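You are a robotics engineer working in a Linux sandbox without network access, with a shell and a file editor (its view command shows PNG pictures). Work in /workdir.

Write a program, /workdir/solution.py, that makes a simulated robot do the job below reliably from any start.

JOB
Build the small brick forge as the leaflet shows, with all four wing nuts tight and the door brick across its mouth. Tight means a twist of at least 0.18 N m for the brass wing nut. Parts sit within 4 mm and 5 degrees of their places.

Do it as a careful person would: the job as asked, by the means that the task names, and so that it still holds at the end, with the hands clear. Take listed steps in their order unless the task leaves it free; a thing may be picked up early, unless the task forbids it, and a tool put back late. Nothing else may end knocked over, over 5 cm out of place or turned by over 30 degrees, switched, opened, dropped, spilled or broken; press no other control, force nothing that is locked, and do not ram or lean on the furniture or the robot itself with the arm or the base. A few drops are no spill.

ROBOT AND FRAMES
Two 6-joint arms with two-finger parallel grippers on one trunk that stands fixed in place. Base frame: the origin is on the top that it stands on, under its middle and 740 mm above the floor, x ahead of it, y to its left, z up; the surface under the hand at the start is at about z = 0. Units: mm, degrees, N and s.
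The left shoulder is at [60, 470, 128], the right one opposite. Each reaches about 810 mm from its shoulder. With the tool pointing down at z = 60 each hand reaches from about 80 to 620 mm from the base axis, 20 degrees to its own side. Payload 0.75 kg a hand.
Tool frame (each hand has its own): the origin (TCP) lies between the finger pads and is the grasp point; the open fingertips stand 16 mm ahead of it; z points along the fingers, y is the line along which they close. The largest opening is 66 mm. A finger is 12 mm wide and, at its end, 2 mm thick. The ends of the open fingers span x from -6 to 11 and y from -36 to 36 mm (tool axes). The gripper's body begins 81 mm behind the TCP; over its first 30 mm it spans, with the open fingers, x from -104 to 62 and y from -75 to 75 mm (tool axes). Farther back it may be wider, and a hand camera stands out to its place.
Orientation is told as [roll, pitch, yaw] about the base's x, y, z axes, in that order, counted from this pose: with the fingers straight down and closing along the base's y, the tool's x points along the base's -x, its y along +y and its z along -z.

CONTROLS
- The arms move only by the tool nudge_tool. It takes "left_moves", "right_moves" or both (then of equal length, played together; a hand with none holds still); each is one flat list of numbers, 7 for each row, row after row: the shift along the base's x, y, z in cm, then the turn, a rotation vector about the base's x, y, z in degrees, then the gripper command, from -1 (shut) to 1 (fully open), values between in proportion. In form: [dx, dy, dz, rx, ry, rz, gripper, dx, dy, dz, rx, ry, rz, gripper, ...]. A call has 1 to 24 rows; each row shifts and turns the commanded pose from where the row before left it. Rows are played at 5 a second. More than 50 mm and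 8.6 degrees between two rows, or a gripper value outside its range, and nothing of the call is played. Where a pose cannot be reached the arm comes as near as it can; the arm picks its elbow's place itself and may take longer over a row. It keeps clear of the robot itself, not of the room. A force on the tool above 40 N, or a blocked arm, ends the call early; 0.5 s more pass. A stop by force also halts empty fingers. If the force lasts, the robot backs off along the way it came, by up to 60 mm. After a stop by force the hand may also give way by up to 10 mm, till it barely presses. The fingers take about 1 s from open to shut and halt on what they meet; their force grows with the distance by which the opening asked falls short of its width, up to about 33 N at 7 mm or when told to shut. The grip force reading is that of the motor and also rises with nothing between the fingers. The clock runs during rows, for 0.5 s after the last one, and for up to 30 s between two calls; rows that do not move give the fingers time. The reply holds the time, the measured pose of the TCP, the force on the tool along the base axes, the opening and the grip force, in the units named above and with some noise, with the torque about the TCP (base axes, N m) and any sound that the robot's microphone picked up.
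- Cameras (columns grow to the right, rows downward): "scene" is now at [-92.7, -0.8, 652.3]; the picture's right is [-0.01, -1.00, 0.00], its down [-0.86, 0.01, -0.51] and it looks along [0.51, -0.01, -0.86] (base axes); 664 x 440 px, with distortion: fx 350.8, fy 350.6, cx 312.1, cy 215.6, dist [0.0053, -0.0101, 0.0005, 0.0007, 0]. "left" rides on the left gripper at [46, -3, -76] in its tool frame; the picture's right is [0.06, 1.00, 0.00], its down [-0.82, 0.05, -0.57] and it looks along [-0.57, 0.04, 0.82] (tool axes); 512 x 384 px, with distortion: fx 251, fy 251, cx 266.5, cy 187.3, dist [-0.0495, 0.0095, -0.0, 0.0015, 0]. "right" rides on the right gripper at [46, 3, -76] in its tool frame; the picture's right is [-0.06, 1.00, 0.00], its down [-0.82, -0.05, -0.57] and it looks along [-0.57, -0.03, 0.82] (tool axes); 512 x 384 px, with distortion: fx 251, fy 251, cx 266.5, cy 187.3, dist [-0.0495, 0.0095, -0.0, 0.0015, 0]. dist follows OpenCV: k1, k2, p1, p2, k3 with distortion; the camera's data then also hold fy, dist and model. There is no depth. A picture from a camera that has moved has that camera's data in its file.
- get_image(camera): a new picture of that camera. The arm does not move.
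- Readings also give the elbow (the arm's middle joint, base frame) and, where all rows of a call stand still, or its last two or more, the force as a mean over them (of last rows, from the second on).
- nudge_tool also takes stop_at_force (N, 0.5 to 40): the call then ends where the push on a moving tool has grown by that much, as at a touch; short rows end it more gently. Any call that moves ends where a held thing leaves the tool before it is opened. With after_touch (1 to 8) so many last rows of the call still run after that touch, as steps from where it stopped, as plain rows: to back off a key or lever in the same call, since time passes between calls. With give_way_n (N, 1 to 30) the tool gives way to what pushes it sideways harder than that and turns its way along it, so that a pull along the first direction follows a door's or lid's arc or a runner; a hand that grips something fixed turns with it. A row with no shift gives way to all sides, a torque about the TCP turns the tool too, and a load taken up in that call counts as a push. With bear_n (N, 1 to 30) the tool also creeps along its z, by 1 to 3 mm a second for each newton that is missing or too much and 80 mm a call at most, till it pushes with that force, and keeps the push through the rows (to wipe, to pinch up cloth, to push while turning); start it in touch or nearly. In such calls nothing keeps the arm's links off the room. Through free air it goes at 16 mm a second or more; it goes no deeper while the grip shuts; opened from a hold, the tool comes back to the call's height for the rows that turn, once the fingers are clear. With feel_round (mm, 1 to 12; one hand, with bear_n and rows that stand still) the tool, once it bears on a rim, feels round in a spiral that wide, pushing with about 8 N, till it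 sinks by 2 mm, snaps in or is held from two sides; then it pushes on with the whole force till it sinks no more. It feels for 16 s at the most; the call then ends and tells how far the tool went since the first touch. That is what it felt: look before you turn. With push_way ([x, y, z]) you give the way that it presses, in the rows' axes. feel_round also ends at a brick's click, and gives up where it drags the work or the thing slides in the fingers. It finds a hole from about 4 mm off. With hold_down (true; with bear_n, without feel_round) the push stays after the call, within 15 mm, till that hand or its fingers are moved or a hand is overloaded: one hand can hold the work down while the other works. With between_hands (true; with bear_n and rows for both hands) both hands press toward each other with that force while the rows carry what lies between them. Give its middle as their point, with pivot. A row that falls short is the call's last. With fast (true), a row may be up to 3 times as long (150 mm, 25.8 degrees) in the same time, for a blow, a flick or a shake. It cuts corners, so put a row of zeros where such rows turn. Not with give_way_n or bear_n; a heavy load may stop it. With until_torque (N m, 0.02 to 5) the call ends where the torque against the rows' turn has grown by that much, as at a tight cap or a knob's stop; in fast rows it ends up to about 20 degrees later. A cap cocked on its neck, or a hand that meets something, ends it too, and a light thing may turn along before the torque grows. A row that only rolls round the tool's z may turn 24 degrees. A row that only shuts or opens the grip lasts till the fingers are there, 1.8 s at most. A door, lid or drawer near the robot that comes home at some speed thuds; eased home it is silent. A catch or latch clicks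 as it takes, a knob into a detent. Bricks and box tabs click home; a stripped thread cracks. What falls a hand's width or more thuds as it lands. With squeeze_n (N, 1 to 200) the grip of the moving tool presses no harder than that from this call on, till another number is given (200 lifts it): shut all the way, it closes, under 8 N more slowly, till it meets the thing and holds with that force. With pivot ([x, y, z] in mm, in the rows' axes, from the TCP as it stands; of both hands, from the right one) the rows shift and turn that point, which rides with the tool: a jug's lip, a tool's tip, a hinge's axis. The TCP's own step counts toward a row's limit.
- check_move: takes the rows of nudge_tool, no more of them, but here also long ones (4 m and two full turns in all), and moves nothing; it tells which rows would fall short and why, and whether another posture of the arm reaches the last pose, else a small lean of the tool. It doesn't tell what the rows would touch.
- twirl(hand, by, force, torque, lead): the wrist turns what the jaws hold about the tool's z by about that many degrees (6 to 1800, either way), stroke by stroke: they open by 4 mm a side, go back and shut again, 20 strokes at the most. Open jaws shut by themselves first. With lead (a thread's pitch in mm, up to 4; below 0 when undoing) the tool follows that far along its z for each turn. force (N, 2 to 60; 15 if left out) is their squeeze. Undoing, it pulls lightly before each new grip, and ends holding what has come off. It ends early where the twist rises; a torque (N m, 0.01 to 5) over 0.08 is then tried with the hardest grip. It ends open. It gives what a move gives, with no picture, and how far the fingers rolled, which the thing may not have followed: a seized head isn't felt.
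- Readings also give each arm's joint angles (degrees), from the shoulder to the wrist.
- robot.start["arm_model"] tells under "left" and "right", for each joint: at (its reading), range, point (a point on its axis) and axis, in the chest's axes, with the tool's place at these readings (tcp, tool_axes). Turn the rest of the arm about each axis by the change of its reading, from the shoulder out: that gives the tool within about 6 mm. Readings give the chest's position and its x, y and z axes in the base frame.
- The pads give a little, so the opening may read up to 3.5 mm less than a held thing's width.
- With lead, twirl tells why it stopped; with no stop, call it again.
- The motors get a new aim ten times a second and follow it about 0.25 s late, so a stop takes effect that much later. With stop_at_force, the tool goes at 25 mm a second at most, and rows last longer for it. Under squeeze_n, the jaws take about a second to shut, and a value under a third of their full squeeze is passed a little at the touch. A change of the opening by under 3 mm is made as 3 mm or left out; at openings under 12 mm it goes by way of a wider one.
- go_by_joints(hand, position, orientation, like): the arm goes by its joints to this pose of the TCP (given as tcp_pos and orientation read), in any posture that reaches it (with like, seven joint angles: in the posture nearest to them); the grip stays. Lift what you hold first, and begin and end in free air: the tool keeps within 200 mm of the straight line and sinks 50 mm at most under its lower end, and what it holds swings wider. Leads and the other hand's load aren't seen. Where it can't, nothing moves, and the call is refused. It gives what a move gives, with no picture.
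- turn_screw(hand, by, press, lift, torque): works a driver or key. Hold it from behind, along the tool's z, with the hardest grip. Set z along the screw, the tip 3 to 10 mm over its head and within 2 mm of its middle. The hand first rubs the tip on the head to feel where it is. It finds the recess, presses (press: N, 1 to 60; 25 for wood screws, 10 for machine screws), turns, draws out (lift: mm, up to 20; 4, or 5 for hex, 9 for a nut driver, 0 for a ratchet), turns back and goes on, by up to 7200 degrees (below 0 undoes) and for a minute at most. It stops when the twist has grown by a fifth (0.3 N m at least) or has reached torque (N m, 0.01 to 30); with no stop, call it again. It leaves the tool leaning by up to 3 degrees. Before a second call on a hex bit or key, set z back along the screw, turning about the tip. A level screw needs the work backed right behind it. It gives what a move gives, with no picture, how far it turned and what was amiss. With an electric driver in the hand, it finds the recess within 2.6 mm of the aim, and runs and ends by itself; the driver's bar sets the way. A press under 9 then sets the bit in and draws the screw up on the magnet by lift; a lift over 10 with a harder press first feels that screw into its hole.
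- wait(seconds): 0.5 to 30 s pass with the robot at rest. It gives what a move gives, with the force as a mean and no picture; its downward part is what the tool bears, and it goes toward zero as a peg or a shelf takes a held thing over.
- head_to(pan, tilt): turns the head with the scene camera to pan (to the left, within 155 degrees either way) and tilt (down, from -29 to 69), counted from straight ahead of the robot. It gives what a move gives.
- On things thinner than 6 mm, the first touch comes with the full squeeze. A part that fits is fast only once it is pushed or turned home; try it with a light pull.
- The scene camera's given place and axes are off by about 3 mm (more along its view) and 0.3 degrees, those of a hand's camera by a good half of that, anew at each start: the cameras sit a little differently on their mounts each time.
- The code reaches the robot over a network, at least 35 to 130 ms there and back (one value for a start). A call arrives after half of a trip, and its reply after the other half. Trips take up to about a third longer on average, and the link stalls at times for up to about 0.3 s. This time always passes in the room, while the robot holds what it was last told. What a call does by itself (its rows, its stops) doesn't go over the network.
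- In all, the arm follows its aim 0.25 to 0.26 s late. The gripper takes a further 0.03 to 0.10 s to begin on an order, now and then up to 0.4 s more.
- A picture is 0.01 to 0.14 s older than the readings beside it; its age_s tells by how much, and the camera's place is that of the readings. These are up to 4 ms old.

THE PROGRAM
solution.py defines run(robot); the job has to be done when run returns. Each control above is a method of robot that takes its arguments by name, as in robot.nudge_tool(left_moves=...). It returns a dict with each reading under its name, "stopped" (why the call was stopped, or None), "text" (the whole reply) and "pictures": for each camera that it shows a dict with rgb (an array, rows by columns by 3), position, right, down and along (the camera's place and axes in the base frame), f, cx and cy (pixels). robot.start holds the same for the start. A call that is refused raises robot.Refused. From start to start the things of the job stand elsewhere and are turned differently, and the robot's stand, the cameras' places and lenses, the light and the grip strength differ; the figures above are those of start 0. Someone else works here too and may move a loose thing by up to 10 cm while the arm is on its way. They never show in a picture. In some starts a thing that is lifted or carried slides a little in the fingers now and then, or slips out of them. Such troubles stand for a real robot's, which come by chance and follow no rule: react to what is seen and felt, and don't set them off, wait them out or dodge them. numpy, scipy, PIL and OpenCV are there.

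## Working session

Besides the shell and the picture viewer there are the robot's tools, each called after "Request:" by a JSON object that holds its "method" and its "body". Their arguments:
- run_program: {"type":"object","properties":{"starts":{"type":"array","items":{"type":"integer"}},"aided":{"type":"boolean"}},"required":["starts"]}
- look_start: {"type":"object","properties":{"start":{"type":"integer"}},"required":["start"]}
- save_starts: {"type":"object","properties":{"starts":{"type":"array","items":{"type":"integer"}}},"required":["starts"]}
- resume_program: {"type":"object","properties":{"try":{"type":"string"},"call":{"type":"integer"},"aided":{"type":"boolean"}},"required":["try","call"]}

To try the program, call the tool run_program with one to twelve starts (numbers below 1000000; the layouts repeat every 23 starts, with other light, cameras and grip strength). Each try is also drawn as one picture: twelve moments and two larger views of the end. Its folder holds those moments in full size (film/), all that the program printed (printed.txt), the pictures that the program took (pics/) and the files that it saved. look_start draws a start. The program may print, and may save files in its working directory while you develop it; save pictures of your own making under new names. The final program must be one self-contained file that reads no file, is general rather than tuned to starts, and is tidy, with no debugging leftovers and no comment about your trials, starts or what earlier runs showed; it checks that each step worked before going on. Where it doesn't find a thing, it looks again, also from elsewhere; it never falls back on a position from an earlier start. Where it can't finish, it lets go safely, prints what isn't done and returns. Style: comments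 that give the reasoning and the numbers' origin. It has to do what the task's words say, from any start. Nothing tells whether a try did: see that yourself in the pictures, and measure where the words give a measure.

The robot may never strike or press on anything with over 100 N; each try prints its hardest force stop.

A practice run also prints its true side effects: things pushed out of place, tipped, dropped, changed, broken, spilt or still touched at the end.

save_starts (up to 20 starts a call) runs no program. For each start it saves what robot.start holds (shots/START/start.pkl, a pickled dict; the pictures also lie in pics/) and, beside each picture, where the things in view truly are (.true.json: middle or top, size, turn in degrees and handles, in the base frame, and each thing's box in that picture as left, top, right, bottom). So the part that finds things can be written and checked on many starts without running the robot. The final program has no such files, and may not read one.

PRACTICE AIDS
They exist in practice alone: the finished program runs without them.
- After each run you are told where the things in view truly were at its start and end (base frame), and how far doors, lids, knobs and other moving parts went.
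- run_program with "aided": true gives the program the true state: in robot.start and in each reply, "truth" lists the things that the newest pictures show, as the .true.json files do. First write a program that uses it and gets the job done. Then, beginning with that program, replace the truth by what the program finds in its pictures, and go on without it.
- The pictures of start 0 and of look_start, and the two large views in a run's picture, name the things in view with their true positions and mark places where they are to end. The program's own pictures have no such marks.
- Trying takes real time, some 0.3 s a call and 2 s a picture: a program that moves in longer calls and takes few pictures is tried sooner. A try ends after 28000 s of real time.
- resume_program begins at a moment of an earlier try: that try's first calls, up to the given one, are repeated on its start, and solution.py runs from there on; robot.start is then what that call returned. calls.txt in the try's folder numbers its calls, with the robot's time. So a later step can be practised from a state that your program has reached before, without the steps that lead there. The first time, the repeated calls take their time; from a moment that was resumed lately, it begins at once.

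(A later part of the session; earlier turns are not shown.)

```bash
cd /workdir; cat src/70_job.py
```

```text
# ---------------------------------------------------------------------------
# Moving the hands through free air, and keeping track of where things are.
# ---------------------------------------------------------------------------

# How a part may sit in the fingers, in the tool's axes: the pads fix it across, but not along them.
IN_HAND = spread((1.5, 0.7, 1.5), (1.0, 2.5, 1.0))
CARRIED = spread((1.0, 0.1, 1.0), (0.3, 1.5, 0.3))
TWISTED = spread(0, (1.5, 0, 2.5))  # a nut held by its wing tips can also turn askew
SLID = spread((6, 1.5, 6), (3, 14, 3))  # about the pads


class Scout:
    def __init__(self, robot):
        self.robot = robot
        self.world = World(robot)
        self.plan = Planner(self.world)
        self.attempt = None  # the arm that is at work, and the pose that it makes for
        self.vanished = False  # whether a thing has gone from its place since the last survey

    def travel(self, arm, T, opening=None):
        """Takes a hand through free air to a pose."""
        goal = arm.reach(T)
        if goal is None:
            raise Trouble(f"the {arm.side} arm does not reach that far")
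        if opening is not None:
            arm.opening = opening
        arm.follow(self.plan.path(arm, goal, arm.width if arm.load else max(arm.width, arm.opening)), 30 if arm.load else 42)

    def park(self, arm):
        side = np.sign(arm.shoulder[1])
        T = grip_at((230, 540 * side, 270), 180 + 25 * side, 0, 0)
        if gap(arm.T, T)[0] > 40 and not arm.load:
            self.travel(arm, T)

    def make_way(self, arm):
        for other in self.world.arms:
            if other is not arm:
                self.park(other)

    def rise(self, arm, height):
        """Straight up by a height, or as much of it as the arm can."""
        heights = [h for h in np.linspace(height, 0, 9) if arm.reach(raised(arm.T, h)) is not None]
        if heights and heights[0] > 1:
            arm.follow(arm.line(raised(arm.T, heights[0])), 14)

    def lift_clear(self, arm, least):
        """Straight up till the hand and its load are free of rods, holder and neighbours."""
        obstacles, load = self.plan.obstacles(), arm.load and (arm.load.shape, arm.load.local)
        free = (h for h in range(least, 160, 8)
                if self.plan.room(arm, arm.angles_for(raised(arm.T, h)), arm.width, obstacles, 8, load) > 7)
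        self.rise(arm, next(free, least))

    def missing(self):
        return [kind for kind in KINDS if len(self.world.known(kind)) < kind.count]

    def blends_in(self, load):
        """Over the base, whose colour it has, the door's edges are fainter than those of its shadow."""
        return load.kind is DOOR and norm(load.T[:2, 3] - self.world.base.T[:2, 3]) < 150

    def look(self, arm):
        """A picture from a hand. What it holds may have slid, and is then sought more widely."""
        world, load = self.world, arm.load
        if load and not self.blends_in(load):
            world.loosen(load, CARRIED + (load.kind is NUT) * TWISTED)
        picture = world.look(arm.side)
        if world.known(BASE) and norm(arm.T[:2, 3] - world.base.T[:2, 3]) < 130:
            world.follow_forge(picture, [(4, 2)])
        if load and picture.supports.get(load, 0) < 0.55:
            about_pads = lever(10 * Z - load.local[:3, 3])
            world.loosen(load, about_pads @ SLID @ about_pads.T)
            picture.supports.update(world.fit(picture, [load]))
        self.review(picture)
        return picture

    def review(self, picture):
        for thing in self.world.known():
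            if thing.doubts and thing in picture.supports and thing.parent is None and thing is not self.world.base:
                self.refind(picture, thing)
        if NUT in self.missing():
            self.world.spot_nuts(picture)

    def refind(self, picture, thing):
        """Looks for a thing near where it was: someone may have moved it by 10 cm. If it is not
        found but its colour is still there, it stays in the map as something to keep clear of."""
        world, kind, was = self.world, thing.kind, thing.T
        world.lose(thing)
        if world.detect(picture, [kind], was[:3, 3], 120 + kind.shape.radius, usual=False):
            return
        if world.tint(picture, kind, inv(picture.eye.T) @ was) > 0.5:
            world.set_down(thing, was, 3, 4)
        else:
            self.vanished = True

    def glance(self):
        """A picture from the head, to notice what has been moved."""
        self.review(self.world.look("scene"))
        if self.vanished or self.world.base.doubts:
            self.survey()

    def survey(self):
        """Three pictures from the head, with the arms out of the way. Clear finds go first, so that
        they can account for their pixels before the doubtful ones are weighed."""
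        world, pictures = self.world, []
        for arm in world.arms:
            self.park(arm)
        for pan in (28, -28, 0):
            self.robot.head_to(pan=pan, tilt=55)
            pictures.insert(0, world.look("scene"))
            if world.base.doubts:
                world.follow_forge(pictures[0], [(8, 3), (25, 8), (50, 15), (70, 25)])
            for thing in world.known():
                if thing.doubts and thing.parent is None and thing is not world.base:
                    world.lose(thing)
        for kinds, least, usual in (([BASE, LEAFLET], 0.5, True), (KINDS, 0.75, True), (KINDS, 0.75, True), (KINDS, 0.62, False)):
            for picture in pictures:
                world.recall(picture)
                world.detect(picture, [kind for kind in kinds if kind is not NUT], usual=usual, least=least)
        for picture in pictures:
            world.recall(picture)
            world.spot_nuts(picture)
        self.vanished = False

    def view(self, arm, point, height):
        """Shows a hand's camera a point from about a height over it."""
        for rise, lean, aside in itertools.product((0, 50), (0, -15, 15, -30, 30), (150, -150, 90, -90, 30, -30)):
            T = grip_at(point, heading_of(point - arm.shoulder) + aside, lean, 0)
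            camera = T @ self.world.eyes[arm.side].local
            # The fingers hide the lower half of the picture, so the point is put above its middle.
            sight = unit(camera[:3, 2] - 0.3 * camera[:3, 1])
            T = pose(point + sight * (height + rise + 76) / sight[2] - camera[:3, 3]) @ T
            q = arm.reach(T)
            if q is not None and self.plan.strain(q) < 1 and self.plan.room(arm, q, OPEN, self.plan.obstacles(), 35) >= 35:
                self.make_way(arm)
                self.travel(arm, T, OPEN)
                return self.look(arm)
        return None

    def view_by_either(self, point, *heights):
        """Like view, by the nearer hand that can."""
        arms = sorted(self.world.arms, key=lambda arm: norm(arm.shoulder - point))
        return next(filter(None, (self.view(arm, point, height) for height in heights for arm in arms)), None)

    def calibrate(self):
        """Each hand looks at its side of the table, which tells its errors before it comes near anything."""
        for arm in self.world.arms:
            side = np.sign(arm.shoulder[1])
            for x, y in ((280, 330), (420, 200), (260, 110)):
                picture = self.view(arm, np.array([x, side * y, 0.0]), 215)
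                if picture:
                    self.world.detect(picture, [kind for kind in self.missing() if kind is not NUT], least=0.7)

    def loose(self, kind):
        return [thing for thing in self.world.known(kind) if not thing.built_in]

    def look_for(self, point, kinds, usual=True):
        """Looks at a point of the table with a hand. Every look spots missing nuts by itself."""
        picture = self.view_by_either(point, 170)
        if picture:
            self.world.detect(picture, [kind for kind in kinds if kind is not NUT], usual=usual, least=0.7 if usual else 0.6)

    def seek(self, kind):
        """Looks for a missing part: from the head, then with the hands over the whole table."""
        self.survey()
        places = [np.array([x, y, 0.0]) for x in (120, 330, 540) for y in range(-600, 601, 200)]
        # What the head cannot see lies behind other things, most of all behind the forge.
        places.sort(key=lambda p: norm(p - self.world.base.T[:3, 3] - 170 * X) if self.world.known(BASE) else 0)
        for point in places:
            if self.loose(kind):
                return
            self.look_for(point, [kind], usual=False)
        if not self.loose(kind):
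            raise Missing(f"no loose {kind.name} is to be seen")

    def inspect(self, thing):
        """Has a hand look closely at a part of which only the place is known."""
        kind, was, spot = thing.kind, thing.T, thing.T[:3, 3] * [1, 1, 0]
        picture = self.view_by_either(spot, *((60, 140) if kind is NUT else (150,)))
        self.world.lose(thing)
        if picture and self.world.detect(picture, [kind], spot, 20 + 1.2 * kind.shape.radius, usual=False):
            return
        if not self.search_forge(thing, was):
            if picture:
                self.world.spot_nuts(picture)
            raise Trouble(f"the {kind.name} is not where it was seen")

    def search_forge(self, thing, was):
        """Looks on the forge, with each hand in turn, for a part that was lost near it. Returns whether it is there."""
        world, point = self.world, np.r_[was[:2, 3], 90]
        if thing.kind is NUT or norm(point[:2] - world.base.T[:2, 3]) > 140 + thing.shape.radius:
            return False
        for height, arm in itertools.product((130, 180), sorted(world.arms, key=lambda arm: norm(arm.shoulder - point))):
            picture = self.view(arm, point, height)
            if picture and world.find_fallen(picture, thing, was):
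                return True
        return False
```

```bash
cd /workdir; cat src/75_hands.py
```

```text
# ---------------------------------------------------------------------------
# Taking parts, putting them in place, and screwing the wing nuts on.
# ---------------------------------------------------------------------------

PITCH = 1.25  # of the rods' thread, in mm a turn
# N m at the wrist. The job asks for 0.18 at the nut, and the wrist's own friction takes up to 0.1.
TIGHT = 0.42
# The last joint's angle at the end of a stroke; the fork then stands this far ahead of the wings' line.
STROKE_END, FORK_LEAD = 90.0, 39.0


class Hands(Scout):
    def verify(self, arm, thing, planned):
        """Looks at a part that is about to be taken, which has to be near where the plan had it."""
        self.world.loosen(thing, spread(1, 1) * ON_TABLE ** 2)
        picture = self.look(arm)
        if thing.local is not None and picture.supports.get(thing, 0) < 0.5:
            on_forge = thing.parent is self.world.base
            self.world.lose(thing)
            if not self.world.detect(picture, [thing.kind], planned[:3, 3], 120 + thing.shape.radius, usual=False):
                self.vanished = True
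                if on_forge and self.search_forge(thing, planned):
                    raise Trouble(f"the {thing.kind.name} has shifted on the forge")
        if thing.local is not None:
            thing.local = thing.local @ min(thing.kind.same, key=lambda same: gap(planned, thing.T @ same)[1])
        if thing.local is None or max(gap(planned, thing.T)) > 14:
            raise Trouble(f"the {thing.kind.name} is not where it was")

    def grasp(self, thing, stop):
        """Looks at a part from over it, goes down round it and shuts the fingers."""
        arm, grip, world = stop.arm, stop.grip, self.world
        self.make_way(arm)
        self.attempt, planned = (arm, stop.tool), thing.T
        # The burner topples at a touch, so the first look is from over its top. Small things get a closer one.
        first, *closer = {BURNER: (95, 45), NUT: (HOVER, 22), STRAP: (HOVER, 22), DOOR: (HOVER, 22)}.get(thing.kind, (HOVER,))
        hover = next(T for h in (first, first - 15, HOVER - 15) for T in [raised(stop.tool, h)]
                     if arm.reach(T) is not None or h == HOVER - 15)
        self.travel(arm, hover, stop.opening)
        self.verify(arm, thing, planned)
        for height in closer:
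            arm.follow(arm.line(raised(thing.T @ grip.tool, height)), 14)
            self.verify(arm, thing, planned)
        if not self.plan.take_hold(arm, thing.kind, thing.T, grip, self.plan.obstacles(thing)):
            raise Trouble(f"no room for this grip on the {thing.kind.name}")
        tool = thing.T @ grip.tool
        fine = thing.kind in (NUT, STRAP)
        clear = 10 if fine else 30
        arm.follow(arm.line(raised(tool, clear)), 14)
        arm.settle(raised(tool, clear), (1.5, 1.5, 4, 1.5, 1.5, 1.5), tries=3)
        # Fingertips that go right down to the table would be held by it, so they are lined up just before.
        rest = 4.5 * (move(tool, TIPS)[2] < 6)
        ready = arm.short_of(tool, rest)
        arm.follow(arm.line(raised(ready, 2 - rest / 4)), 10, free=False)
        if arm.miss(ready)[2] < -10:
            raise Trouble(f"the fingers met something over the {thing.kind.name}")
        off = arm.settle(ready, (0.9, 0.9, 0.9 + rest / 6, 1, 1, 1) if fine else (1.5, 1.5, 1.5, 1, 1, 1), 12 * Z, tries=5)
        if rest and off < 3:
            arm.dip(0.5 - arm.miss(tool)[2], 6)
        if off > 3 or arm.miss(tool)[2] < -5:
            raise Trouble(f"the fingers do not get down round the {thing.kind.name}")
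        held = inv(arm.T) @ thing.T
        # The grip is full at 7 mm short. Stopping there lets a nut that turns drop rather than wedge on a finger.
        arm.set_opening(grip.width - 8.5 if is_lying(thing.kind, thing.T) and thing.kind is NUT else 0)
        if not -4.5 < arm.width - grip.width < 2.5:
            width = arm.width
            world.loosen(thing, spread(8, 10) * ON_TABLE ** 2)
            arm.set_opening(stop.opening)
            raise Trouble(f"the fingers closed to {width:.1f} mm on the {thing.kind.name}")
        # The pads centre the part and square it up; along them it stays where it was.
        shift = twist_between(inv(grip.tool), held) * [1, 0, 1, 0, 1, 0]
        world.set(thing, arm.T @ twisted(inv(grip.tool), shift), IN_HAND, arm)
        arm.load, arm.grip = thing, grip

    def shove(self, thing, push):
        """Pushes a part along the table. Where it ends is left to a new look."""
        arm, planned = push.arm, thing.T
        self.make_way(arm)
        self.attempt = arm, push.tool
        self.travel(arm, raised(push.tool, 40), 0)
        self.verify(arm, thing, planned)
        tool = pose((thing.T[:3, 3] - planned[:3, 3]) * [1, 1, 0]) @ push.tool
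        arm.follow(arm.line(raised(tool, 5)), 10, free=False)
        arm.settle(raised(tool, 3), (2, 2, 1, 2, 2, 2), TIPS, tries=4)
        arm.dip(-arm.miss(tool, TIPS)[2], 6)
        self.world.set_down(thing, push.outcome, 20, 20)
        thing.sketchy = True
        arm.follow(arm.line(pose(push.stroke) @ tool), 6, free=False)
        arm.follow(arm.line(pose(-8 * unit(push.stroke) + 8 * Z) @ arm.T), 10, free=False)
        self.rise(arm, 40)

    def check_load(self, arm):
        """Looks at what a hand holds, and returns the picture."""
        if arm.is_empty():
            raise Trouble(f"the {arm.load.kind.name} has left the fingers")
        picture = self.look(arm)
        if picture.supports.get(arm.load, 0) < 0.4:
            raise Trouble(f"the {arm.load.kind.name} does not show in the fingers")
        return picture

    def check_forge(self, picture):
        """The forge has to show where it is thought to be."""
        supports = [picture.supports[thing] for thing in self.world.forge() if thing in picture.supports]
        if supports and max(supports) < 0.5:
            self.world.base.doubts += 1
            raise Trouble("the forge is not where it was")

    def place(self, goal, stop):
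        """Brings the part in a hand to a goal and lets go."""
        arm, world, plan = stop.arm, self.world, self.plan
        thing, kind = arm.load, arm.load.kind
        frame = Node(local=np.eye(4)) if not goal.final else world.known(SOCKET)[0] if kind is BURNER else world.base
        local = inv(frame.T) @ goal.T

        def tool(height):
            return raised(frame.T @ local, height) @ inv(thing.local)

        self.make_way(arm)
        self.attempt = arm, stop.tool
        if goal.gate:
            self.travel(arm, plan.entry(kind, goal, tool(0)))
            if goal.final:
                self.check_forge(self.check_load(arm))
            elif kind is not NUT:
                self.look(arm)
            stop = plan.set_in(arm, kind, goal._replace(T=frame.T @ local), plan.as_held(arm).grip, plan.obstacles(thing), 0.1)
            if stop is None:
                raise Trouble(f"the {kind.name} sits badly in the fingers")
            if goal.final and kind is NUT:
                self.start_thread(arm, tool, goal.gate)
                return
            if goal.final:
                self.thread_in(arm, tool, goal.gate)
        arm.follow(arm.line(tool(stop.drop + 2)), 9, free=not goal.final)
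        if kind in UNGUIDED and goal.final:
            self.look(arm)
            arm.settle(tool(stop.drop + 2), (0.9, 0.9, 2, 1.5, 1.5, 1), tries=3)
        if arm.miss(tool(stop.drop))[2] > -12:
            arm.dip(-arm.miss(tool(stop.drop - 1))[2])
        if arm.miss(tool(stop.drop))[2] < -6:
            # The rim of a hole that is pressed against its rod can catch. Once let go, the part slides home.
            if not goal.final or kind in UNGUIDED or -arm.miss(tool(0))[2] > min(30, goal.gate - 12):
                raise Trouble(f"the {kind.name} does not go down")
            arm.play([aim_for(arm.q)])
        arm.set_opening(stop.opening)
        arm.load = None
        world.set_down(thing, frame.T @ local, 2, 2, world.base if goal.final else None)
        if tilt_of(goal.T) > 10:  # it has dropped onto its foot, or lies on its side; a finger may be under it
            if kind is not NUT:
                arm.follow(arm.line(arm.T @ pose(-30 * Z)), 10)
            thing.sketchy = True
        self.rise(arm, 45)

    def thread_in(self, arm, tool, gate):
        """Lines a part up just over its rods or its gap, and lowers it the first few mm."""
        def ready():
            return arm.short_of(tool(gate), 4)
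        thing = arm.load
        snug = {SHORT: 0.8, SOCKET: 0.6, DOOR: 1.0}.get(thing.kind, 0.45)
        slack = (snug, snug, 1.5, 0.7, 0.7, snug * (8 if thing.kind is BURNER else 0.8))
        for _ in range(8):
            arm.follow(arm.line(ready()), 10)
            self.check_load(arm)
            foot = move(thing.local, Z * thing.shape.low[2])
            arm.settle(ready(), slack, foot)
            arm.dip(11 - arm.miss(ready(), foot)[2], 6)
            if arm.miss(tool(gate), foot)[2] > 2.5:
                return
            self.check_load(arm)
            arm.dip(-5, 6)
        raise Trouble(f"the {thing.kind.name} does not go in")

    def start_thread(self, arm, tool, gate):
        """Sets a nut on its rod and turns it, lightly pressed, till it holds against a pull. Then lets go."""
        def turned(angle, height):
            return about(tool(0) @ nut.local, -angle) @ tool(height)

        def reached(angle):
            return arm.reach(turned(angle, gate + 4)) is not None
        nut = arm.load
        # Each new try begins where the last one ended, as far round as the arm can follow.
        ahead, back = (list(itertools.takewhile(reached, way * np.arange(0, 181, 15))) for way in (1, -1))
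        first = min(0, max(ahead, default=0) - FIRST_TURN)
        starts = [a for a in dict.fromkeys(ahead + back) if (a - first) % FIRST_TURN == 0 and a + FIRST_TURN in ahead + back]
        for angle in itertools.islice(itertools.cycle(starts), 6):
            arm.follow(arm.arc(tool(0) @ nut.local, arm.short_of(turned(angle, gate), 3)), 12)
            self.check_load(arm)
            if is_askew(arm):
                raise Trouble("the wing nut has turned askew in the fingers")
            foot, ready = nut.local[:3, 3], arm.short_of(turned(angle, gate), 3)
            arm.settle(ready, (0.5, 0.5, 1.5, 1, 1, 4), foot)
            arm.dip(7 - arm.miss(ready, foot)[2], 6)
            arm.follow([arm.angles_for(turned(angle + a, gate - 3.5)) for a in np.linspace(0, FIRST_TURN, 7)[1:]], 20, free=False)
            low = move(arm.T, foot)[2]
            arm.dip(-7, 6)
            if move(arm.T, foot)[2] - low < 2.5 and arm.width > 25:
                on_rod = raised(tool(0) @ nut.local, gate - 1)
                self.world.set(nut, flat(*on_rod[:3, 3], yaw_of(arm.T @ nut.local)), spread(0.5, (1, 1, 5)), self.world.base)
                nut.built_in, arm.load, arm.opening = True, None, PAST_WINGS
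                arm.play([aim_for(arm.q)], rests=2)
                self.rise(arm, 25)
                return
        raise Trouble("the wing nut's thread does not take")

    def screw_down(self, nut):
        """Turns a nut that has taken the thread till it is seated and tight."""
        arm, R = self.plan.fork(nut)
        self.make_way(arm)
        self.attempt = arm, pose((*nut.T[:2, 3], ROD_TOP))
        tight, stiff, low = False, False, 0
        for _ in range(18):
            over = raised(astride(nut.T[:3, 3], R), 28)
            if norm(arm.miss(over)[:3]) > 25:
                self.travel(arm, arm.tool_at(self.fork_angles(arm, nut, over)), PAST_WINGS)
            else:
                arm.opening = PAST_WINGS
                arm.follow([np.r_[arm.angles_for(over)[:5], arm.q[5]]], 14)
            left = self.height_of(arm, nut)
            if tight and left < 3:
                return
            # A long stroke with shut fingers can drag the forge, so the fork goes on till it feels the seat.
            low = low + 1 if left < 2 else 0
            if stiff or low % 4 == 3:
                tight, stiff = self.tighten(arm, nut, R), False
            else:
                tight, stiff = False, self.run_down(arm, nut, R, int(np.clip(left / (PITCH / 2) + 1, 3, 7)))
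        raise Trouble("the wing nut does not get tight")

    def height_of(self, arm, nut):
        """Looks at a nut on its rod, and returns how far it still is over the strap."""
        world, was = self.world, nut.local
        for mm, degrees in ((1, 10), (3, 50), (3, 50)):
            world.set(nut, world.base.T @ was, spread((0.4, 0.4, mm), (0.5, 0.5, degrees)), world.base)
            picture = self.look(arm)
            self.check_forge(picture)
            if picture.supports.get(nut, 0) > 0.55:
                return nut.local[2, 3] - STRAP_TOP
        if world.tint(picture, NUT, inv(picture.eye.T) @ nut.T) < 0.15:  # no brass there at all
            world.lose(nut)
        raise Trouble("the wing nut does not show on its rod")

    def fork_angles(self, arm, nut, T):
        """The angles for a pose of the tool, rolled back as far as it can with the wings along the pads."""
        q = np.r_[arm.angles_for(T)[:5], 0]
        q[5] = (yaw_of(inv(arm.tool_at(q)) @ nut.T) + 160) % 180 - 160
        return q

    def run_down(self, arm, nut, R, strokes):
        """Spins a nut down by half turns: the fingers, a little apart, push its wings round like a fork.
        Returns whether it has become stiff."""
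        trim = np.zeros(3)
        for _ in range(strokes):
            goal = astride(nut.T[:3, 3], R)
            low, high = (self.fork_angles(arm, nut, pose(trim + Z * h) @ goal) for h in (0, 10))
            high[5] = low[5]
            arm.set_aim(aim_for(high))
            arm.opening = FORK
            arm.play([aim_for(low)], rests=2)
            astray = abs(arm.width - FORK) > 3
            stiff = not astray and arm.roll(STROKE_END, pace=36, until_torque=0.15)
            miss = arm.miss(goal, TIPS)[:3]
            pushed = max(0, arm.q[5] - FORK_LEAD - low[5])
            nut.local = raised(nut.local, -PITCH * pushed / 360) @ turn(Z, -pushed)
            arm.opening = PAST_WINGS
            arm.play([aim_for(np.r_[high[:5], arm.q[5] - 5])], rests=2)
            if stiff or astray or norm(miss) > 6:
                return bool(stiff)
            trim = np.clip(trim + 0.35 * miss, -3, 3)
        return False

    def tighten(self, arm, nut, R):
        """One slow stroke with the fingers shut on the boss. Returns whether the nut has taken the full twist."""
        goal = astride(nut.T[:3, 3], R, 0)
        low, high = (self.fork_angles(arm, nut, raised(goal, h)) for h in (0, 10))
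        high[5] = low[5]
        arm.set_aim(aim_for(high))
        arm.opening = 24
        arm.follow([low], 10, free=False)
        arm.settle(arm.tool_at(low), (1.2, 1.2, 3, 2, 2, 8), TIPS, tries=3)
        for _ in range(3):
            if arm.miss(goal, TIPS)[2] < -1.2:
                arm.dip(-arm.miss(goal, TIPS)[2], 6, free=True)
        arm.opening = 8
        arm.play([aim_for(arm.q)], rests=3)

        def gripping():  # the boss is 11 to 14 mm thick, and the wings wedge the fingers apart as they bear
            return 9 < arm.width < 23 and norm(arm.miss(goal, TIPS)[:2]) < 4.5
        tight, before = False, 0
        deep = arm.miss(goal, TIPS)[2] > -2.5  # a finger that rides up on a wing would lever the forge away
        if deep and gripping() and arm.roll(min(low[5] + 200, STROKE_END + 30), pace=20, until_torque=0.2):
            for _ in range(10):
                if not gripping():
                    break
                if arm.twist > TIGHT or min(arm.twist, before) > 0.9 * TIGHT:
                    arm.call("wait", seconds=0.5)
                    tight = arm.twist > 0.8 * TIGHT
                    if tight:
                        break
                before = arm.twist
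                arm.roll(arm.aim[5] + 4)
        pushed = max(0, arm.q[5] - 10 - low[5])
        nut.local = raised(nut.local, -PITCH * pushed / 360) @ turn(Z, -pushed)
        arm.opening = 30
        arm.play([aim_for(arm.q)], rests=2)
        return tight
```

```bash
cd /workdir; cat src/80_steps.py; cat dev/harness.py
```

```text
# ---------------------------------------------------------------------------
# The job, step by step.
# ---------------------------------------------------------------------------


def sits_well(thing, place):
    """Whether a part on the forge is near enough to its place. The job allows 4 mm and a picture errs by about 1;
    a part that will not come closer gets more of the 4. One that is guided is either home or stuck well above."""
    allowed = min(3.6, 2 + 0.4 * thing.failures) if thing.kind in UNGUIDED else 4.5
    angle = min(gap(thing.local @ same, place)[1] for same in thing.kind.same)
    return gap(thing.local, place)[0] < allowed and (angle < 4 or thing.kind is BURNER)


class Job(Hands):
    def __init__(self, robot):
        super().__init__(robot)
        self.parts = {}  # the part that was chosen for each step
        self.done = set()

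    def build(self):
        self.survey()
        if not self.world.known(BASE):
            self.seek(BASE)
        self.calibrate()
        if self.missing():  # the strip behind the base is hidden from the head
            self.look_for(self.world.base.T[:3, 3] + 150 * X, self.missing())
        for number in range(len(STEPS)):
            self.step(number)

    def step(self, number):
        """Works at a step, by whatever the state of its part calls for, till it is done."""
        kind, place = STEPS[number]
        trouble, last, patience = None, "it is not in its place", 24
        while patience > 0:
            patience -= 1
            self.attempt = None
            try:
                if trouble:
                    trouble = None
                    self.recover()
                part = self.parts.get(number)
                if part and part.built_in:
                    if kind is NUT:
                        self.screw_down(part)
                    self.done.add(number)
                    return
                self.advance(number, kind, place)
            except (Trouble, self.robot.Refused) as error:
                trouble = last = error
                # What the robot could not reach once, it will not reach the next time either.
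                self.plan.mishaps += [self.attempt] * (0 if not self.attempt else 4 if "reach" in str(error) else 1)
                patience -= 12 * isinstance(error, Missing)  # the whole table is searched twice at the most
        raise Trouble(f"gave up on the {kind.name}: {last}")

    def advance(self, number, kind, place):
        """Finds the part for a step, or brings it one pick and place nearer."""
        world = self.world
        held = [arm.load for arm in world.arms if arm.load]
        if not held:
            self.glance()
            if self.rescue(number):
                return
        if not self.loose(kind):
            self.seek(kind)
        goal = forge_goal(kind, world.base.T @ place)
        if kind is BURNER:  # it goes where the hole has come to lie
            goal.T[:2, 3] = world.known(SOCKET)[0].T[:2, 3]
        astray = [thing for thing in self.loose(kind) if thing.parent is world.base]  # in the way of any other
        for thing in held or astray or sorted(self.loose(kind), key=lambda t: (self.plan.is_awkward(t), norm(t.T[:2, 3] - goal.T[:2, 3]))):
            if thing.sketchy:
                self.inspect(thing)
                return
            self.parts[number] = thing
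            if thing.parent is world.base and sits_well(thing, inv(world.base.T) @ goal.T):
                thing.built_in = True
                return
            if thing.parent is None and self.free_up(thing):
                return
            way = self.plan.touch_up(thing, goal) or self.plan.route(thing, goal)
            if way:
                self.carry(thing, way)
                return
        raise Trouble(f"no way to bring the {kind.name} to its place")

    def to_come(self, first, last=None):
        """The shapes and poses of the parts of these steps, as they will stand in the forge."""
        return [(kind.shape, self.world.base.T @ place) for kind, place in STEPS[first:last]]

    def rescue(self, number):
        """Takes away a part that the growing forge would wall in. Returns whether there was anything to do."""
        world, plan = self.world, self.plan
        due = {kind: step for step, (kind, _) in enumerate(STEPS)}
        for thing in world.known():
            # A hand spans 112 mm from its axis, so only what lies that near the base can be walled in.
            if (thing.parent or due.get(thing.kind, 0) <= number or number >= due[STRAP]
                    or clearance(thing.shape, thing.T, BASE.shape, world.base.T, 110) >= 110):
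                continue
            if thing.sketchy:
                self.inspect(thing)
                return True
            gone = [t for t in world.known() if not t.built_in and due.get(t.kind, len(STEPS)) < due[thing.kind]]
            later = plan.obstacles(thing, *gone) + self.to_come(number, min(due[thing.kind], due[STRAP] + 1))
            if plan.effort(thing.kind, thing.T, later) > 3.5 and (self.free_up(thing) or self.put_aside(thing)):
                return True
        return False

    def put_aside(self, thing, *others):
        """Takes a part away from the forge and from some others. Returns whether there was a way to."""
        if thing.sketchy:
            self.inspect(thing)
            return True
        way = self.plan.aside(thing, [(BERTH, flat(*t.T[:2, 3], 0, 0)) for t in (self.world.base, *others)])
        if way:
            self.carry(thing, way)
        return bool(way)

    def free_up(self, thing):
        """For a part that can hardly be taken, puts aside a neighbour that is in the way, or else pushes
        the part itself. Returns whether it did."""
        if not self.plan.is_awkward(thing):
            return False
        others = [t for t in self.world.known() if t is not thing and t.parent is None and t.kind not in (BASE, LEAFLET, HOLDER)]
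        others = sorted(others, key=lambda t: norm(t.T[:2, 3] - thing.T[:2, 3]))[:4]
        for some in [*itertools.combinations(others, 1), *itertools.combinations(others, 2)]:
            if not self.plan.is_awkward(thing, *some) and self.put_aside(some[0], thing):
                return True
        push = thing.kind is not BURNER and self.plan.shove(thing)  # the burner would topple
        if push:
            self.shove(thing, push)
        return bool(push)

    def carry(self, thing, way):
        """One pick and place."""
        _, pick, end, place = way
        base = self.world.base
        local = inv(base.T) @ end.T
        if thing is not pick.arm.load:
            self.grasp(thing, pick)
            if end.gate:
                self.lift_clear(pick.arm, 30)
                self.check_load(pick.arm)
        thing.failures += end.final or thing.failures % 3 == 2
        self.place(end._replace(T=base.T @ local) if end.final else end, place)
        if end.final and thing.kind is not NUT:
            self.check_place(pick.arm, thing, local)
            thing.built_in = True

    def check_place(self, arm, thing, local):
        """Looks whether a part that was let go sits in its place. It is first tried there, and only then sought around it."""
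        world = self.world
        if thing.kind in UNGUIDED:
            near, wide = spread((1.5, 1.5, 0.4), (0.3, 0.3, 1.5)), spread(6, (4, 4, 6))
        else:  # it can only have stuck on its way down
            near, wide = spread((0.75, 0.75, 0.2), (0.15, 0.15, 0.75)), spread((1, 1, 12), (2.5, 2.5, 1))
        for attempt in range(2):
            world.set(thing, world.base.T @ local, near, world.base)
            picture = self.look(arm) if attempt == 0 else self.view_by_either(thing.T[:3, 3], 90) or self.look(arm)
            support = picture.supports.get(thing, 0)
            if support < 0.55:
                world.set(thing, world.base.T @ local, wide, world.base)
                if world.fit(picture, [thing]).get(thing, 0) < max(0.55, support + 0.2):
                    continue
            if sits_well(thing, local):
                return
            if attempt:
                raise Trouble("the {} sits {:.1f} mm and {:.1f} degrees off".format(thing.kind.name, *gap(thing.local, local)))
        if support < 0.3:
            world.lose(thing)
            self.vanished = not self.search_forge(thing, world.base.T @ local)
            raise Trouble(f"the {thing.kind.name} does not show in its place")
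        world.set(thing, world.base.T @ local, near, world.base)

    def recover(self):
        """Frees the hands after something went wrong, and finds out what they still hold."""
        world = self.world
        for arm in world.arms:
            arm.call("wait", seconds=0.5)
            arm.bend_elbow()
            thing = arm.load
            if thing and arm.is_empty():
                world.set_down(thing, flat(*thing.T[:2, 3], 0, yaw_of(thing.T)) @ thing.kind.upright, 20, 20)
                thing.sketchy, arm.load = True, None
            if not arm.load and arm.width < 24:
                arm.set_opening(30)
            self.lift_clear(arm, 0)
            if self.vanished:  # it may now stand anywhere near, up to the burner's height
                self.rise(arm, max(0.0, 165 - move(arm.T, TIPS)[2]))
        if world.base.doubts:
            self.survey()

    def finish(self):
        """Puts down what a hand still holds, takes the hands away and tells how things stand."""
        for arm in self.world.arms:
            try:
                if arm.load:
                    way = self.plan.relay(arm.load, [self.plan.as_held(arm)], [], self.plan.obstacles(arm.load))
                    if way:
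                        self.place(*way[2:])
                self.lift_clear(arm, 0)
                self.park(arm)
            except (Trouble, self.robot.Refused) as trouble:
                print(f"The {arm.side} hand could not be cleared: {trouble}.")
        left = [STEPS[number][0].name for number in range(len(STEPS)) if number not in self.done]
        print("Not done: " + ", ".join(left) + "." if left else "The forge is built and its wing nuts are tight.")


def run(robot):
    job = Job(robot)
    try:
        job.build()
    except (Trouble, robot.Refused) as trouble:
        print(f"Stopped: {trouble}.")
    job.finish()

# ======================= development harness =======================
import pickle, os, time, traceback, glob
CAP = int(open('/workdir/dev/CAP').read())
np.set_printoptions(precision=2, suppress=True, linewidth=200)
exec(open('/workdir/dev/viz.py').read())
class Dev:
    own = 0; calls = 0; t = 0; depth = 0; job = None; frozen = None
def say(*a):
    with open('notes.txt', 'a') as f: print(f'[{Dev.calls} {Dev.t:.0f}s]' + '  ' * Dev.depth, *a, file=f)
class Spy:
    def __init__(s, robot): s.robot = robot; s.start = robot.start; s.Refused = robot.Refused
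    def __getattr__(s, name):
        def f(**k):
            Dev.own += 1
            if Dev.own > CAP: raise SystemExit
            r = getattr(s.robot, name)(**k); Dev.calls += 1; Dev.t = r.get('time_s', Dev.t); Dev.last = r
            extra = [l for l in r['text'].split('\n') if not l.startswith(('left_', 'right_', 'chest', 'head pan', 'time_s', 'taken')) and 'allow a turn' not in l and l.strip()]
            if extra or r['stopped']: say('  !!', name, r['stopped'], str(extra)[:400], [(r[k + '_contact_force'], r[k + '_joint angles'][3]) for k in ('left', 'right')] if 'limit' in str(r['stopped']) else '')
            if name == 'get_image':
                with open('pics.pkl', 'ab') as g: pickle.dump((Dev.calls, k['camera'], {a: b for a, b in r['pictures'][k['camera']].items() if a != 'rgb'}, r.get('truth'), snapshot(Dev.job) if os.path.exists('/workdir/dev/SNAP') else None), g)
            return r
        return f
def brief(a):
    if isinstance(a, Arm): return a.side
    if isinstance(a, Node): return f'{a.kind.name}@{a.T[:3,3].round(1)}/{yaw_of(a.T):.0f}' if a.local is not None else a.kind.name
    if isinstance(a, Kind): return a.name
    if isinstance(a, Stop): return f'Stop({a.arm.side} {brief(a.tool)} o{a.opening:.0f} d{a.drop})'
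    if isinstance(a, Goal): return f'Goal({brief(a.T)} {a.final})'
    if isinstance(a, np.ndarray) and a.shape == (4, 4): return f'<{a[:3,3].round(1)} y{yaw_of(a):.0f} t{tilt_of(a):.0f}>'
    if isinstance(a, Picture) or callable(a): return '.'
    if isinstance(a, (list, tuple)): return '[' + ','.join(brief(x) for x in a[:6]) + ']'
    return str(a)[:70]
def trace(cls, name):
    f = getattr(cls, name)
    def g(self, *a, **k):
        say(name, *[brief(x) for x in a]); Dev.depth += 1
        try: return f(self, *a, **k)
        except Trouble as e:
            if not hasattr(e, 'told'): e.told = 1; say('TROUBLE', e)
            raise
        finally: Dev.depth -= 1
    setattr(cls, name, g)
for c in Job.__mro__[:-1]:
  for n, f in list(vars(c).items()):
    if callable(f) and n not in ('__init__', 'look', 'missing', 'make_way', 'park', 'check_load', 'rise', 'build', 'travel', 'loose', 'seen', 'review', 'check_forge', 'fork_angles', 'view_by_either', 'advance', 'glance', 'lift_clear', 'blends_in', 'free_up', 'rescue', 'to_come'): trace(c, n)
for n in ('advance', 'check_load', 'check_forge', 'travel'):
    def quiet(f):
        def g(self, *a, **k):
            try: return f(self, *a, **k)
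            except Trouble as e:
                if not hasattr(e, 'told'): e.told = 1; say('TROUBLE', e)
                raise
        return g
    setattr(Job, n, quiet(getattr(Job, n)))
def wrap(cls, name):
    def deco(h):
        f = getattr(cls, name); setattr(cls, name, lambda self, *a, **k: h(f, self, *a, **k))
    return deco
def shot(w, p, tag=''):
    os.makedirs('ov', exist_ok=True); cv2.imwrite(f'ov/{Dev.calls:04d}{tag}.jpg', overlay(w, p)[:, :, ::-1], [1, 88])
@wrap(World, 'look')
def _(f, w, cam):
    before = {t: t.local.copy() for t in w.known()}; arm = w.eyes[cam].parent; t0 = time.process_time()
    T0 = arm.T; p = f(w, cam)
    txt = ' '.join(f'{t.kind.name[:6]}{"*" if t.parent in w.arms else ""}:{s:.2f}' + (f'({gap(before[t], t.local)[0]:.1f},{gap(before[t], t.local)[1]:.1f})' if max(gap(before[t], t.local)) > 0.5 else '') for t, s in p.supports.items())
    say('look', cam, f'corr {twist_between(T0, arm.T)[:3].round(1)} {gap(T0, arm.T)[1]:.1f}' if cam != 'scene' else '', txt, f'cpu {time.process_time() - t0:.1f}')
    shot(w, p); return p
@wrap(World, 'detect')
def _(f, w, p, kinds, *a, **k):
    t0 = time.process_time(); r = f(w, p, kinds, *a, **k)
    if r: say('found', [(brief(t), round(float(t.merit), 2)) for t in r], f'cpu {time.process_time() - t0:.1f}'); shot(w, p, 'd')
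    return r
@wrap(Arm, 'settle')
def _(f, arm, goal, slack, point=(0, 0, 0), **k):
    c = Dev.calls; m0 = arm.miss(goal, point); r = f(arm, goal, slack, point, **k)
    say('settle', (m0 / [1, 1, 1, DEG, DEG, DEG]).round(1), '->', (arm.miss(goal, point) / [1, 1, 1, DEG, DEG, DEG]).round(2), Dev.calls - c, 'calls'); return r
@wrap(Arm, 'follow')
def _(f, arm, path, pace=40, free=True):
    q0 = arm.q.copy(); f(arm, path, pace, free)
    with open('moves.pkl', 'ab') as g: pickle.dump(dict(call=Dev.calls, side=arm.side, q0=q0, path=path, aim=arm.aim, q=arm.q, free=free, pace=pace, load=arm.load and arm.load.kind.name, com=arm.load and arm.load.local[:3, 3], F=arm.reply[arm.side + '_contact_force']), g)
    if pace != 40: say('follow', len(path), pace, '' if free else 'contact', 'lag', twist_between(arm.T, arm.tool_at(path[-1]))[:3].round(1), 'at', arm.T[:3, 3].round(1), 'q3', round(arm.q[2]), 'F', arm.reply[arm.side + '_contact_force'], 'w', arm.width)
@wrap(Arm, 'set_opening')
def _(f, arm, *a, **k):
    f(arm, *a, **k); say('opening', a, arm.width, arm.reply[arm.side + '_grasp_force'])
@wrap(Arm, 'roll')
def _(f, arm, *a, **k):
    q0 = arm.q[5]; b = inv(Dev.job.world.base.T); t0 = move(b @ arm.T, TIPS); w0 = arm.width; r = f(arm, *a, **k)
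    say('roll', round(q0), '->', round(arm.q[5], 1), 'STOP' if r else '', 'tips', t0.round(1), move(b @ arm.T, TIPS).round(1), 'lean', round(180 - tilt_of(arm.T), 1), 'q3', round(arm.q[2]), 'tw', round(arm.twist, 2), 'w', w0, arm.width); return r
@wrap(Hands, 'height_of')
def _(f, job, arm, nut):
    r = f(job, arm, nut); say('height', round(r, 2), brief(nut), [(t['centre'], t['yaw']) for t in Dev.last.get('truth', []) if 'nut' in t['name'] and t['centre'][2] > 100 or 'base' in t['name']]); return r
@wrap(World, 'follow_forge')
def _(f, w, p, c):
    was = w.base.local; f(w, p, c)
    if w.base.local is not was: say('FORGE MOVED', np.round(gap(was, w.base.local), 1), [round(p.supports[t], 2) for t in w.forge() if t in p.supports])
@wrap(Planner, 'route')
def _(f, pl, *a):
    t0 = time.process_time(); r = f(pl, *a); say('route', brief(r), f'cpu {time.process_time() - t0:.1f}'); return r
@wrap(Job, 'step')
def _(f, job, number):
    checkpoint(job, number)
    if number >= LAST: raise SystemExit
    return f(job, number)
def snapshot(job):
    w = job.world; ix = lambda n: None if n is None else w.nodes.index(n)
    nodes = [{k: (('#', ix(v)) if isinstance(v, (Node, Arm)) else list(v) if k == 'grip' and v else v) for k, v in vars(n).items() if k not in ('robot', 'kind', 'shape', 'reply')} for n in w.nodes]
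    return pickle.dumps(dict(nodes=nodes, P=w.P, rack=w.rack, last_view=w.last_view, parts={k: ix(v) for k, v in job.parts.items()}, finished=job.done, calls=Dev.calls))
def restore(job, blob):
    d = pickle.loads(blob); w = job.world
    for n, s in zip(w.nodes, d['nodes']):
        for k, v in s.items(): setattr(n, k, w.nodes[v[1]] if isinstance(v, tuple) and len(v) == 2 and v[0] == '#' else Grip(*v) if k == 'grip' and v else v)
    w.P, w.rack, w.last_view = d['P'], d['rack'], d['last_view']
    job.parts = {k: w.nodes[v] for k, v in d.get('parts', d.get('done')).items()}; job.done = d.get('finished', set(job.parts)); Dev.calls = d['calls']
def checkpoint(job, number):
    r = job.robot.wait(seconds=0.5)
    os.makedirs('/workdir/tmp/ck', exist_ok=True)
    key = '_'.join(str(v) for v in [r['time_s']] + [round(x) for x in r['left_tcp_pos'] + r['right_tcp_pos']])
    pickle.dump((number, snapshot(job), r['time_s'], r['left_tcp_pos'] + r['right_tcp_pos']), open(f'/workdir/tmp/ck/{os.path.basename(os.getcwd())}_{Dev.calls}.pkl', 'wb'))
    say('CHECKPOINT step', number, 'call', Dev.calls)
def resume(robot):
    s = robot.start; best = None
    for f in glob.glob('/workdir/tmp/ck/*.pkl'):
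        number, blob, t, pos = pickle.load(open(f, 'rb'))
        d = abs(t - s['time_s']) + np.abs(np.array(pos) - (s['left_tcp_pos'] + s['right_tcp_pos'])).max()
        if best is None or d < best[0]: best = d, number, blob, f
    first = pickle.load(open('/workdir/shots/0/start.pkl', 'rb')); robot.start = dict(s, pictures=first['pictures'])
    job = Job(robot); restore(job, best[2]); say('resumed', best[0], best[3])
    for a in job.world.arms:
        a.read(s)
        if hasattr(a, 'bias'): a.forget_aim(); del a.bias
    return job, best[1]
real_run = globals().get('run')
def run(robot):
    robot = Spy(robot); t0 = time.process_time()
    try:
        if robot.start['time_s'] > 1:
            job, number = resume(robot); Dev.job = job
            if EXPERIMENT: exec(open(EXPERIMENT).read(), globals()); experiment(job)
            else:
                for n in range(number, len(STEPS)): job.step(n)
                if hasattr(job, 'finish'): job.finish()
        elif EXPERIMENT:
            Dev.job = job = Job(robot); exec(open(EXPERIMENT).read(), globals()); experiment(job)
        elif real_run:
            init = Job.__init__
            def hook(s, *a): init(s, *a); Dev.job = s
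            Job.__init__ = hook; real_run(robot)
        else:
            Dev.job = job = Job(robot); job.build()
    except SystemExit: pass
    except BaseException:
        say(traceback.format_exc()); print(traceback.format_exc()[-700:])
    w = Dev.job.world
    say('END', [(brief(t), t.built_in) for t in w.known()]); print('calls', Dev.calls, 'time', Dev.t, 'cpu', round(time.process_time() - t0), 'done', len(Dev.job.done), 'troubles', open('notes.txt').read().count('TROUBLE'), 'MB', __import__('resource').getrusage(0).ru_maxrss // 1024)
# fault injection: dev/FAULTS holds a dict {start number: {step: 'drop' | 'base'}}
Dev.step = None
Dev.faults = eval(open('/workdir/dev/FAULTS').read()).get(int(os.getcwd().split('start')[-1]), {})
@wrap(Job, 'step')
def _(f, job, number):
    Dev.step = number; return f(job, number)
@wrap(Job, 'travel')
def _(f, job, arm, T, *a):
    fault = Dev.faults.get(Dev.step)
    if arm.load and fault == 'drop':
        del Dev.faults[Dev.step]; rng = np.random.default_rng(Dev.calls)
        path = job.plan.path(arm, arm.reach(T), arm.width); far = norm(arm.tool_at(path[0])[:3, 3] - arm.T[:3, 3])
        arm.follow([arm.q + (path[0] - arm.q) * min(1, rng.uniform(0, 70) / max(far, 1))], 30)
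        was = arm.opening; say('INJECT drop', brief(arm.load)); arm.set_opening(arm.width + 10); arm.set_opening(was)
        raise Trouble('injected drop')
    if arm.load and isinstance(fault, tuple) and job.attempt and norm(T[:2, 3] - job.world.base.T[:2, 3]) < 130:
        del Dev.faults[Dev.step]; f(job, arm, pose(fault) @ T, *a)
        was = arm.opening; say('INJECT late drop', brief(arm.load)); arm.set_opening(arm.width + 10); arm.set_opening(was)
        raise Trouble('injected drop')
    if arm.load and fault == 'base':
        del Dev.faults[Dev.step]; b = job.world.base; say('INJECT base')
        M = pose((45, -40, 0)) @ about(b.T, 9); b.local = M @ b.local; T = M @ T
    return f(job, arm, T, *a)
@wrap(World, 'find_fallen')
def _(f, w, p, thing, was):
    t0 = time.process_time(); os.makedirs('/workdir/tmp/ff', exist_ok=True)
    pickle.dump((snapshot(Dev.job), Dev.last['pictures'], Dev.last.get('truth'), w.nodes.index(thing), was, p.robot, p.colours), open(f'/workdir/tmp/ff/{os.path.basename(os.getcwd())}_{Dev.calls}.pkl', 'wb'))
    r = f(w, p, thing, was); say('FALLEN', r, brief(thing), tilt_of(thing.T) if r else '', [(t['centre'], t['yaw'], t.get('tilt')) for t in Dev.last.get('truth', []) if t['name'].endswith(thing.kind.name) and norm(np.array(t['centre'][:2]) - w.base.T[:2, 3]) < 250], f'cpu {time.process_time() - t0:.1f}'); shot(w, p, 'f'); return r
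```

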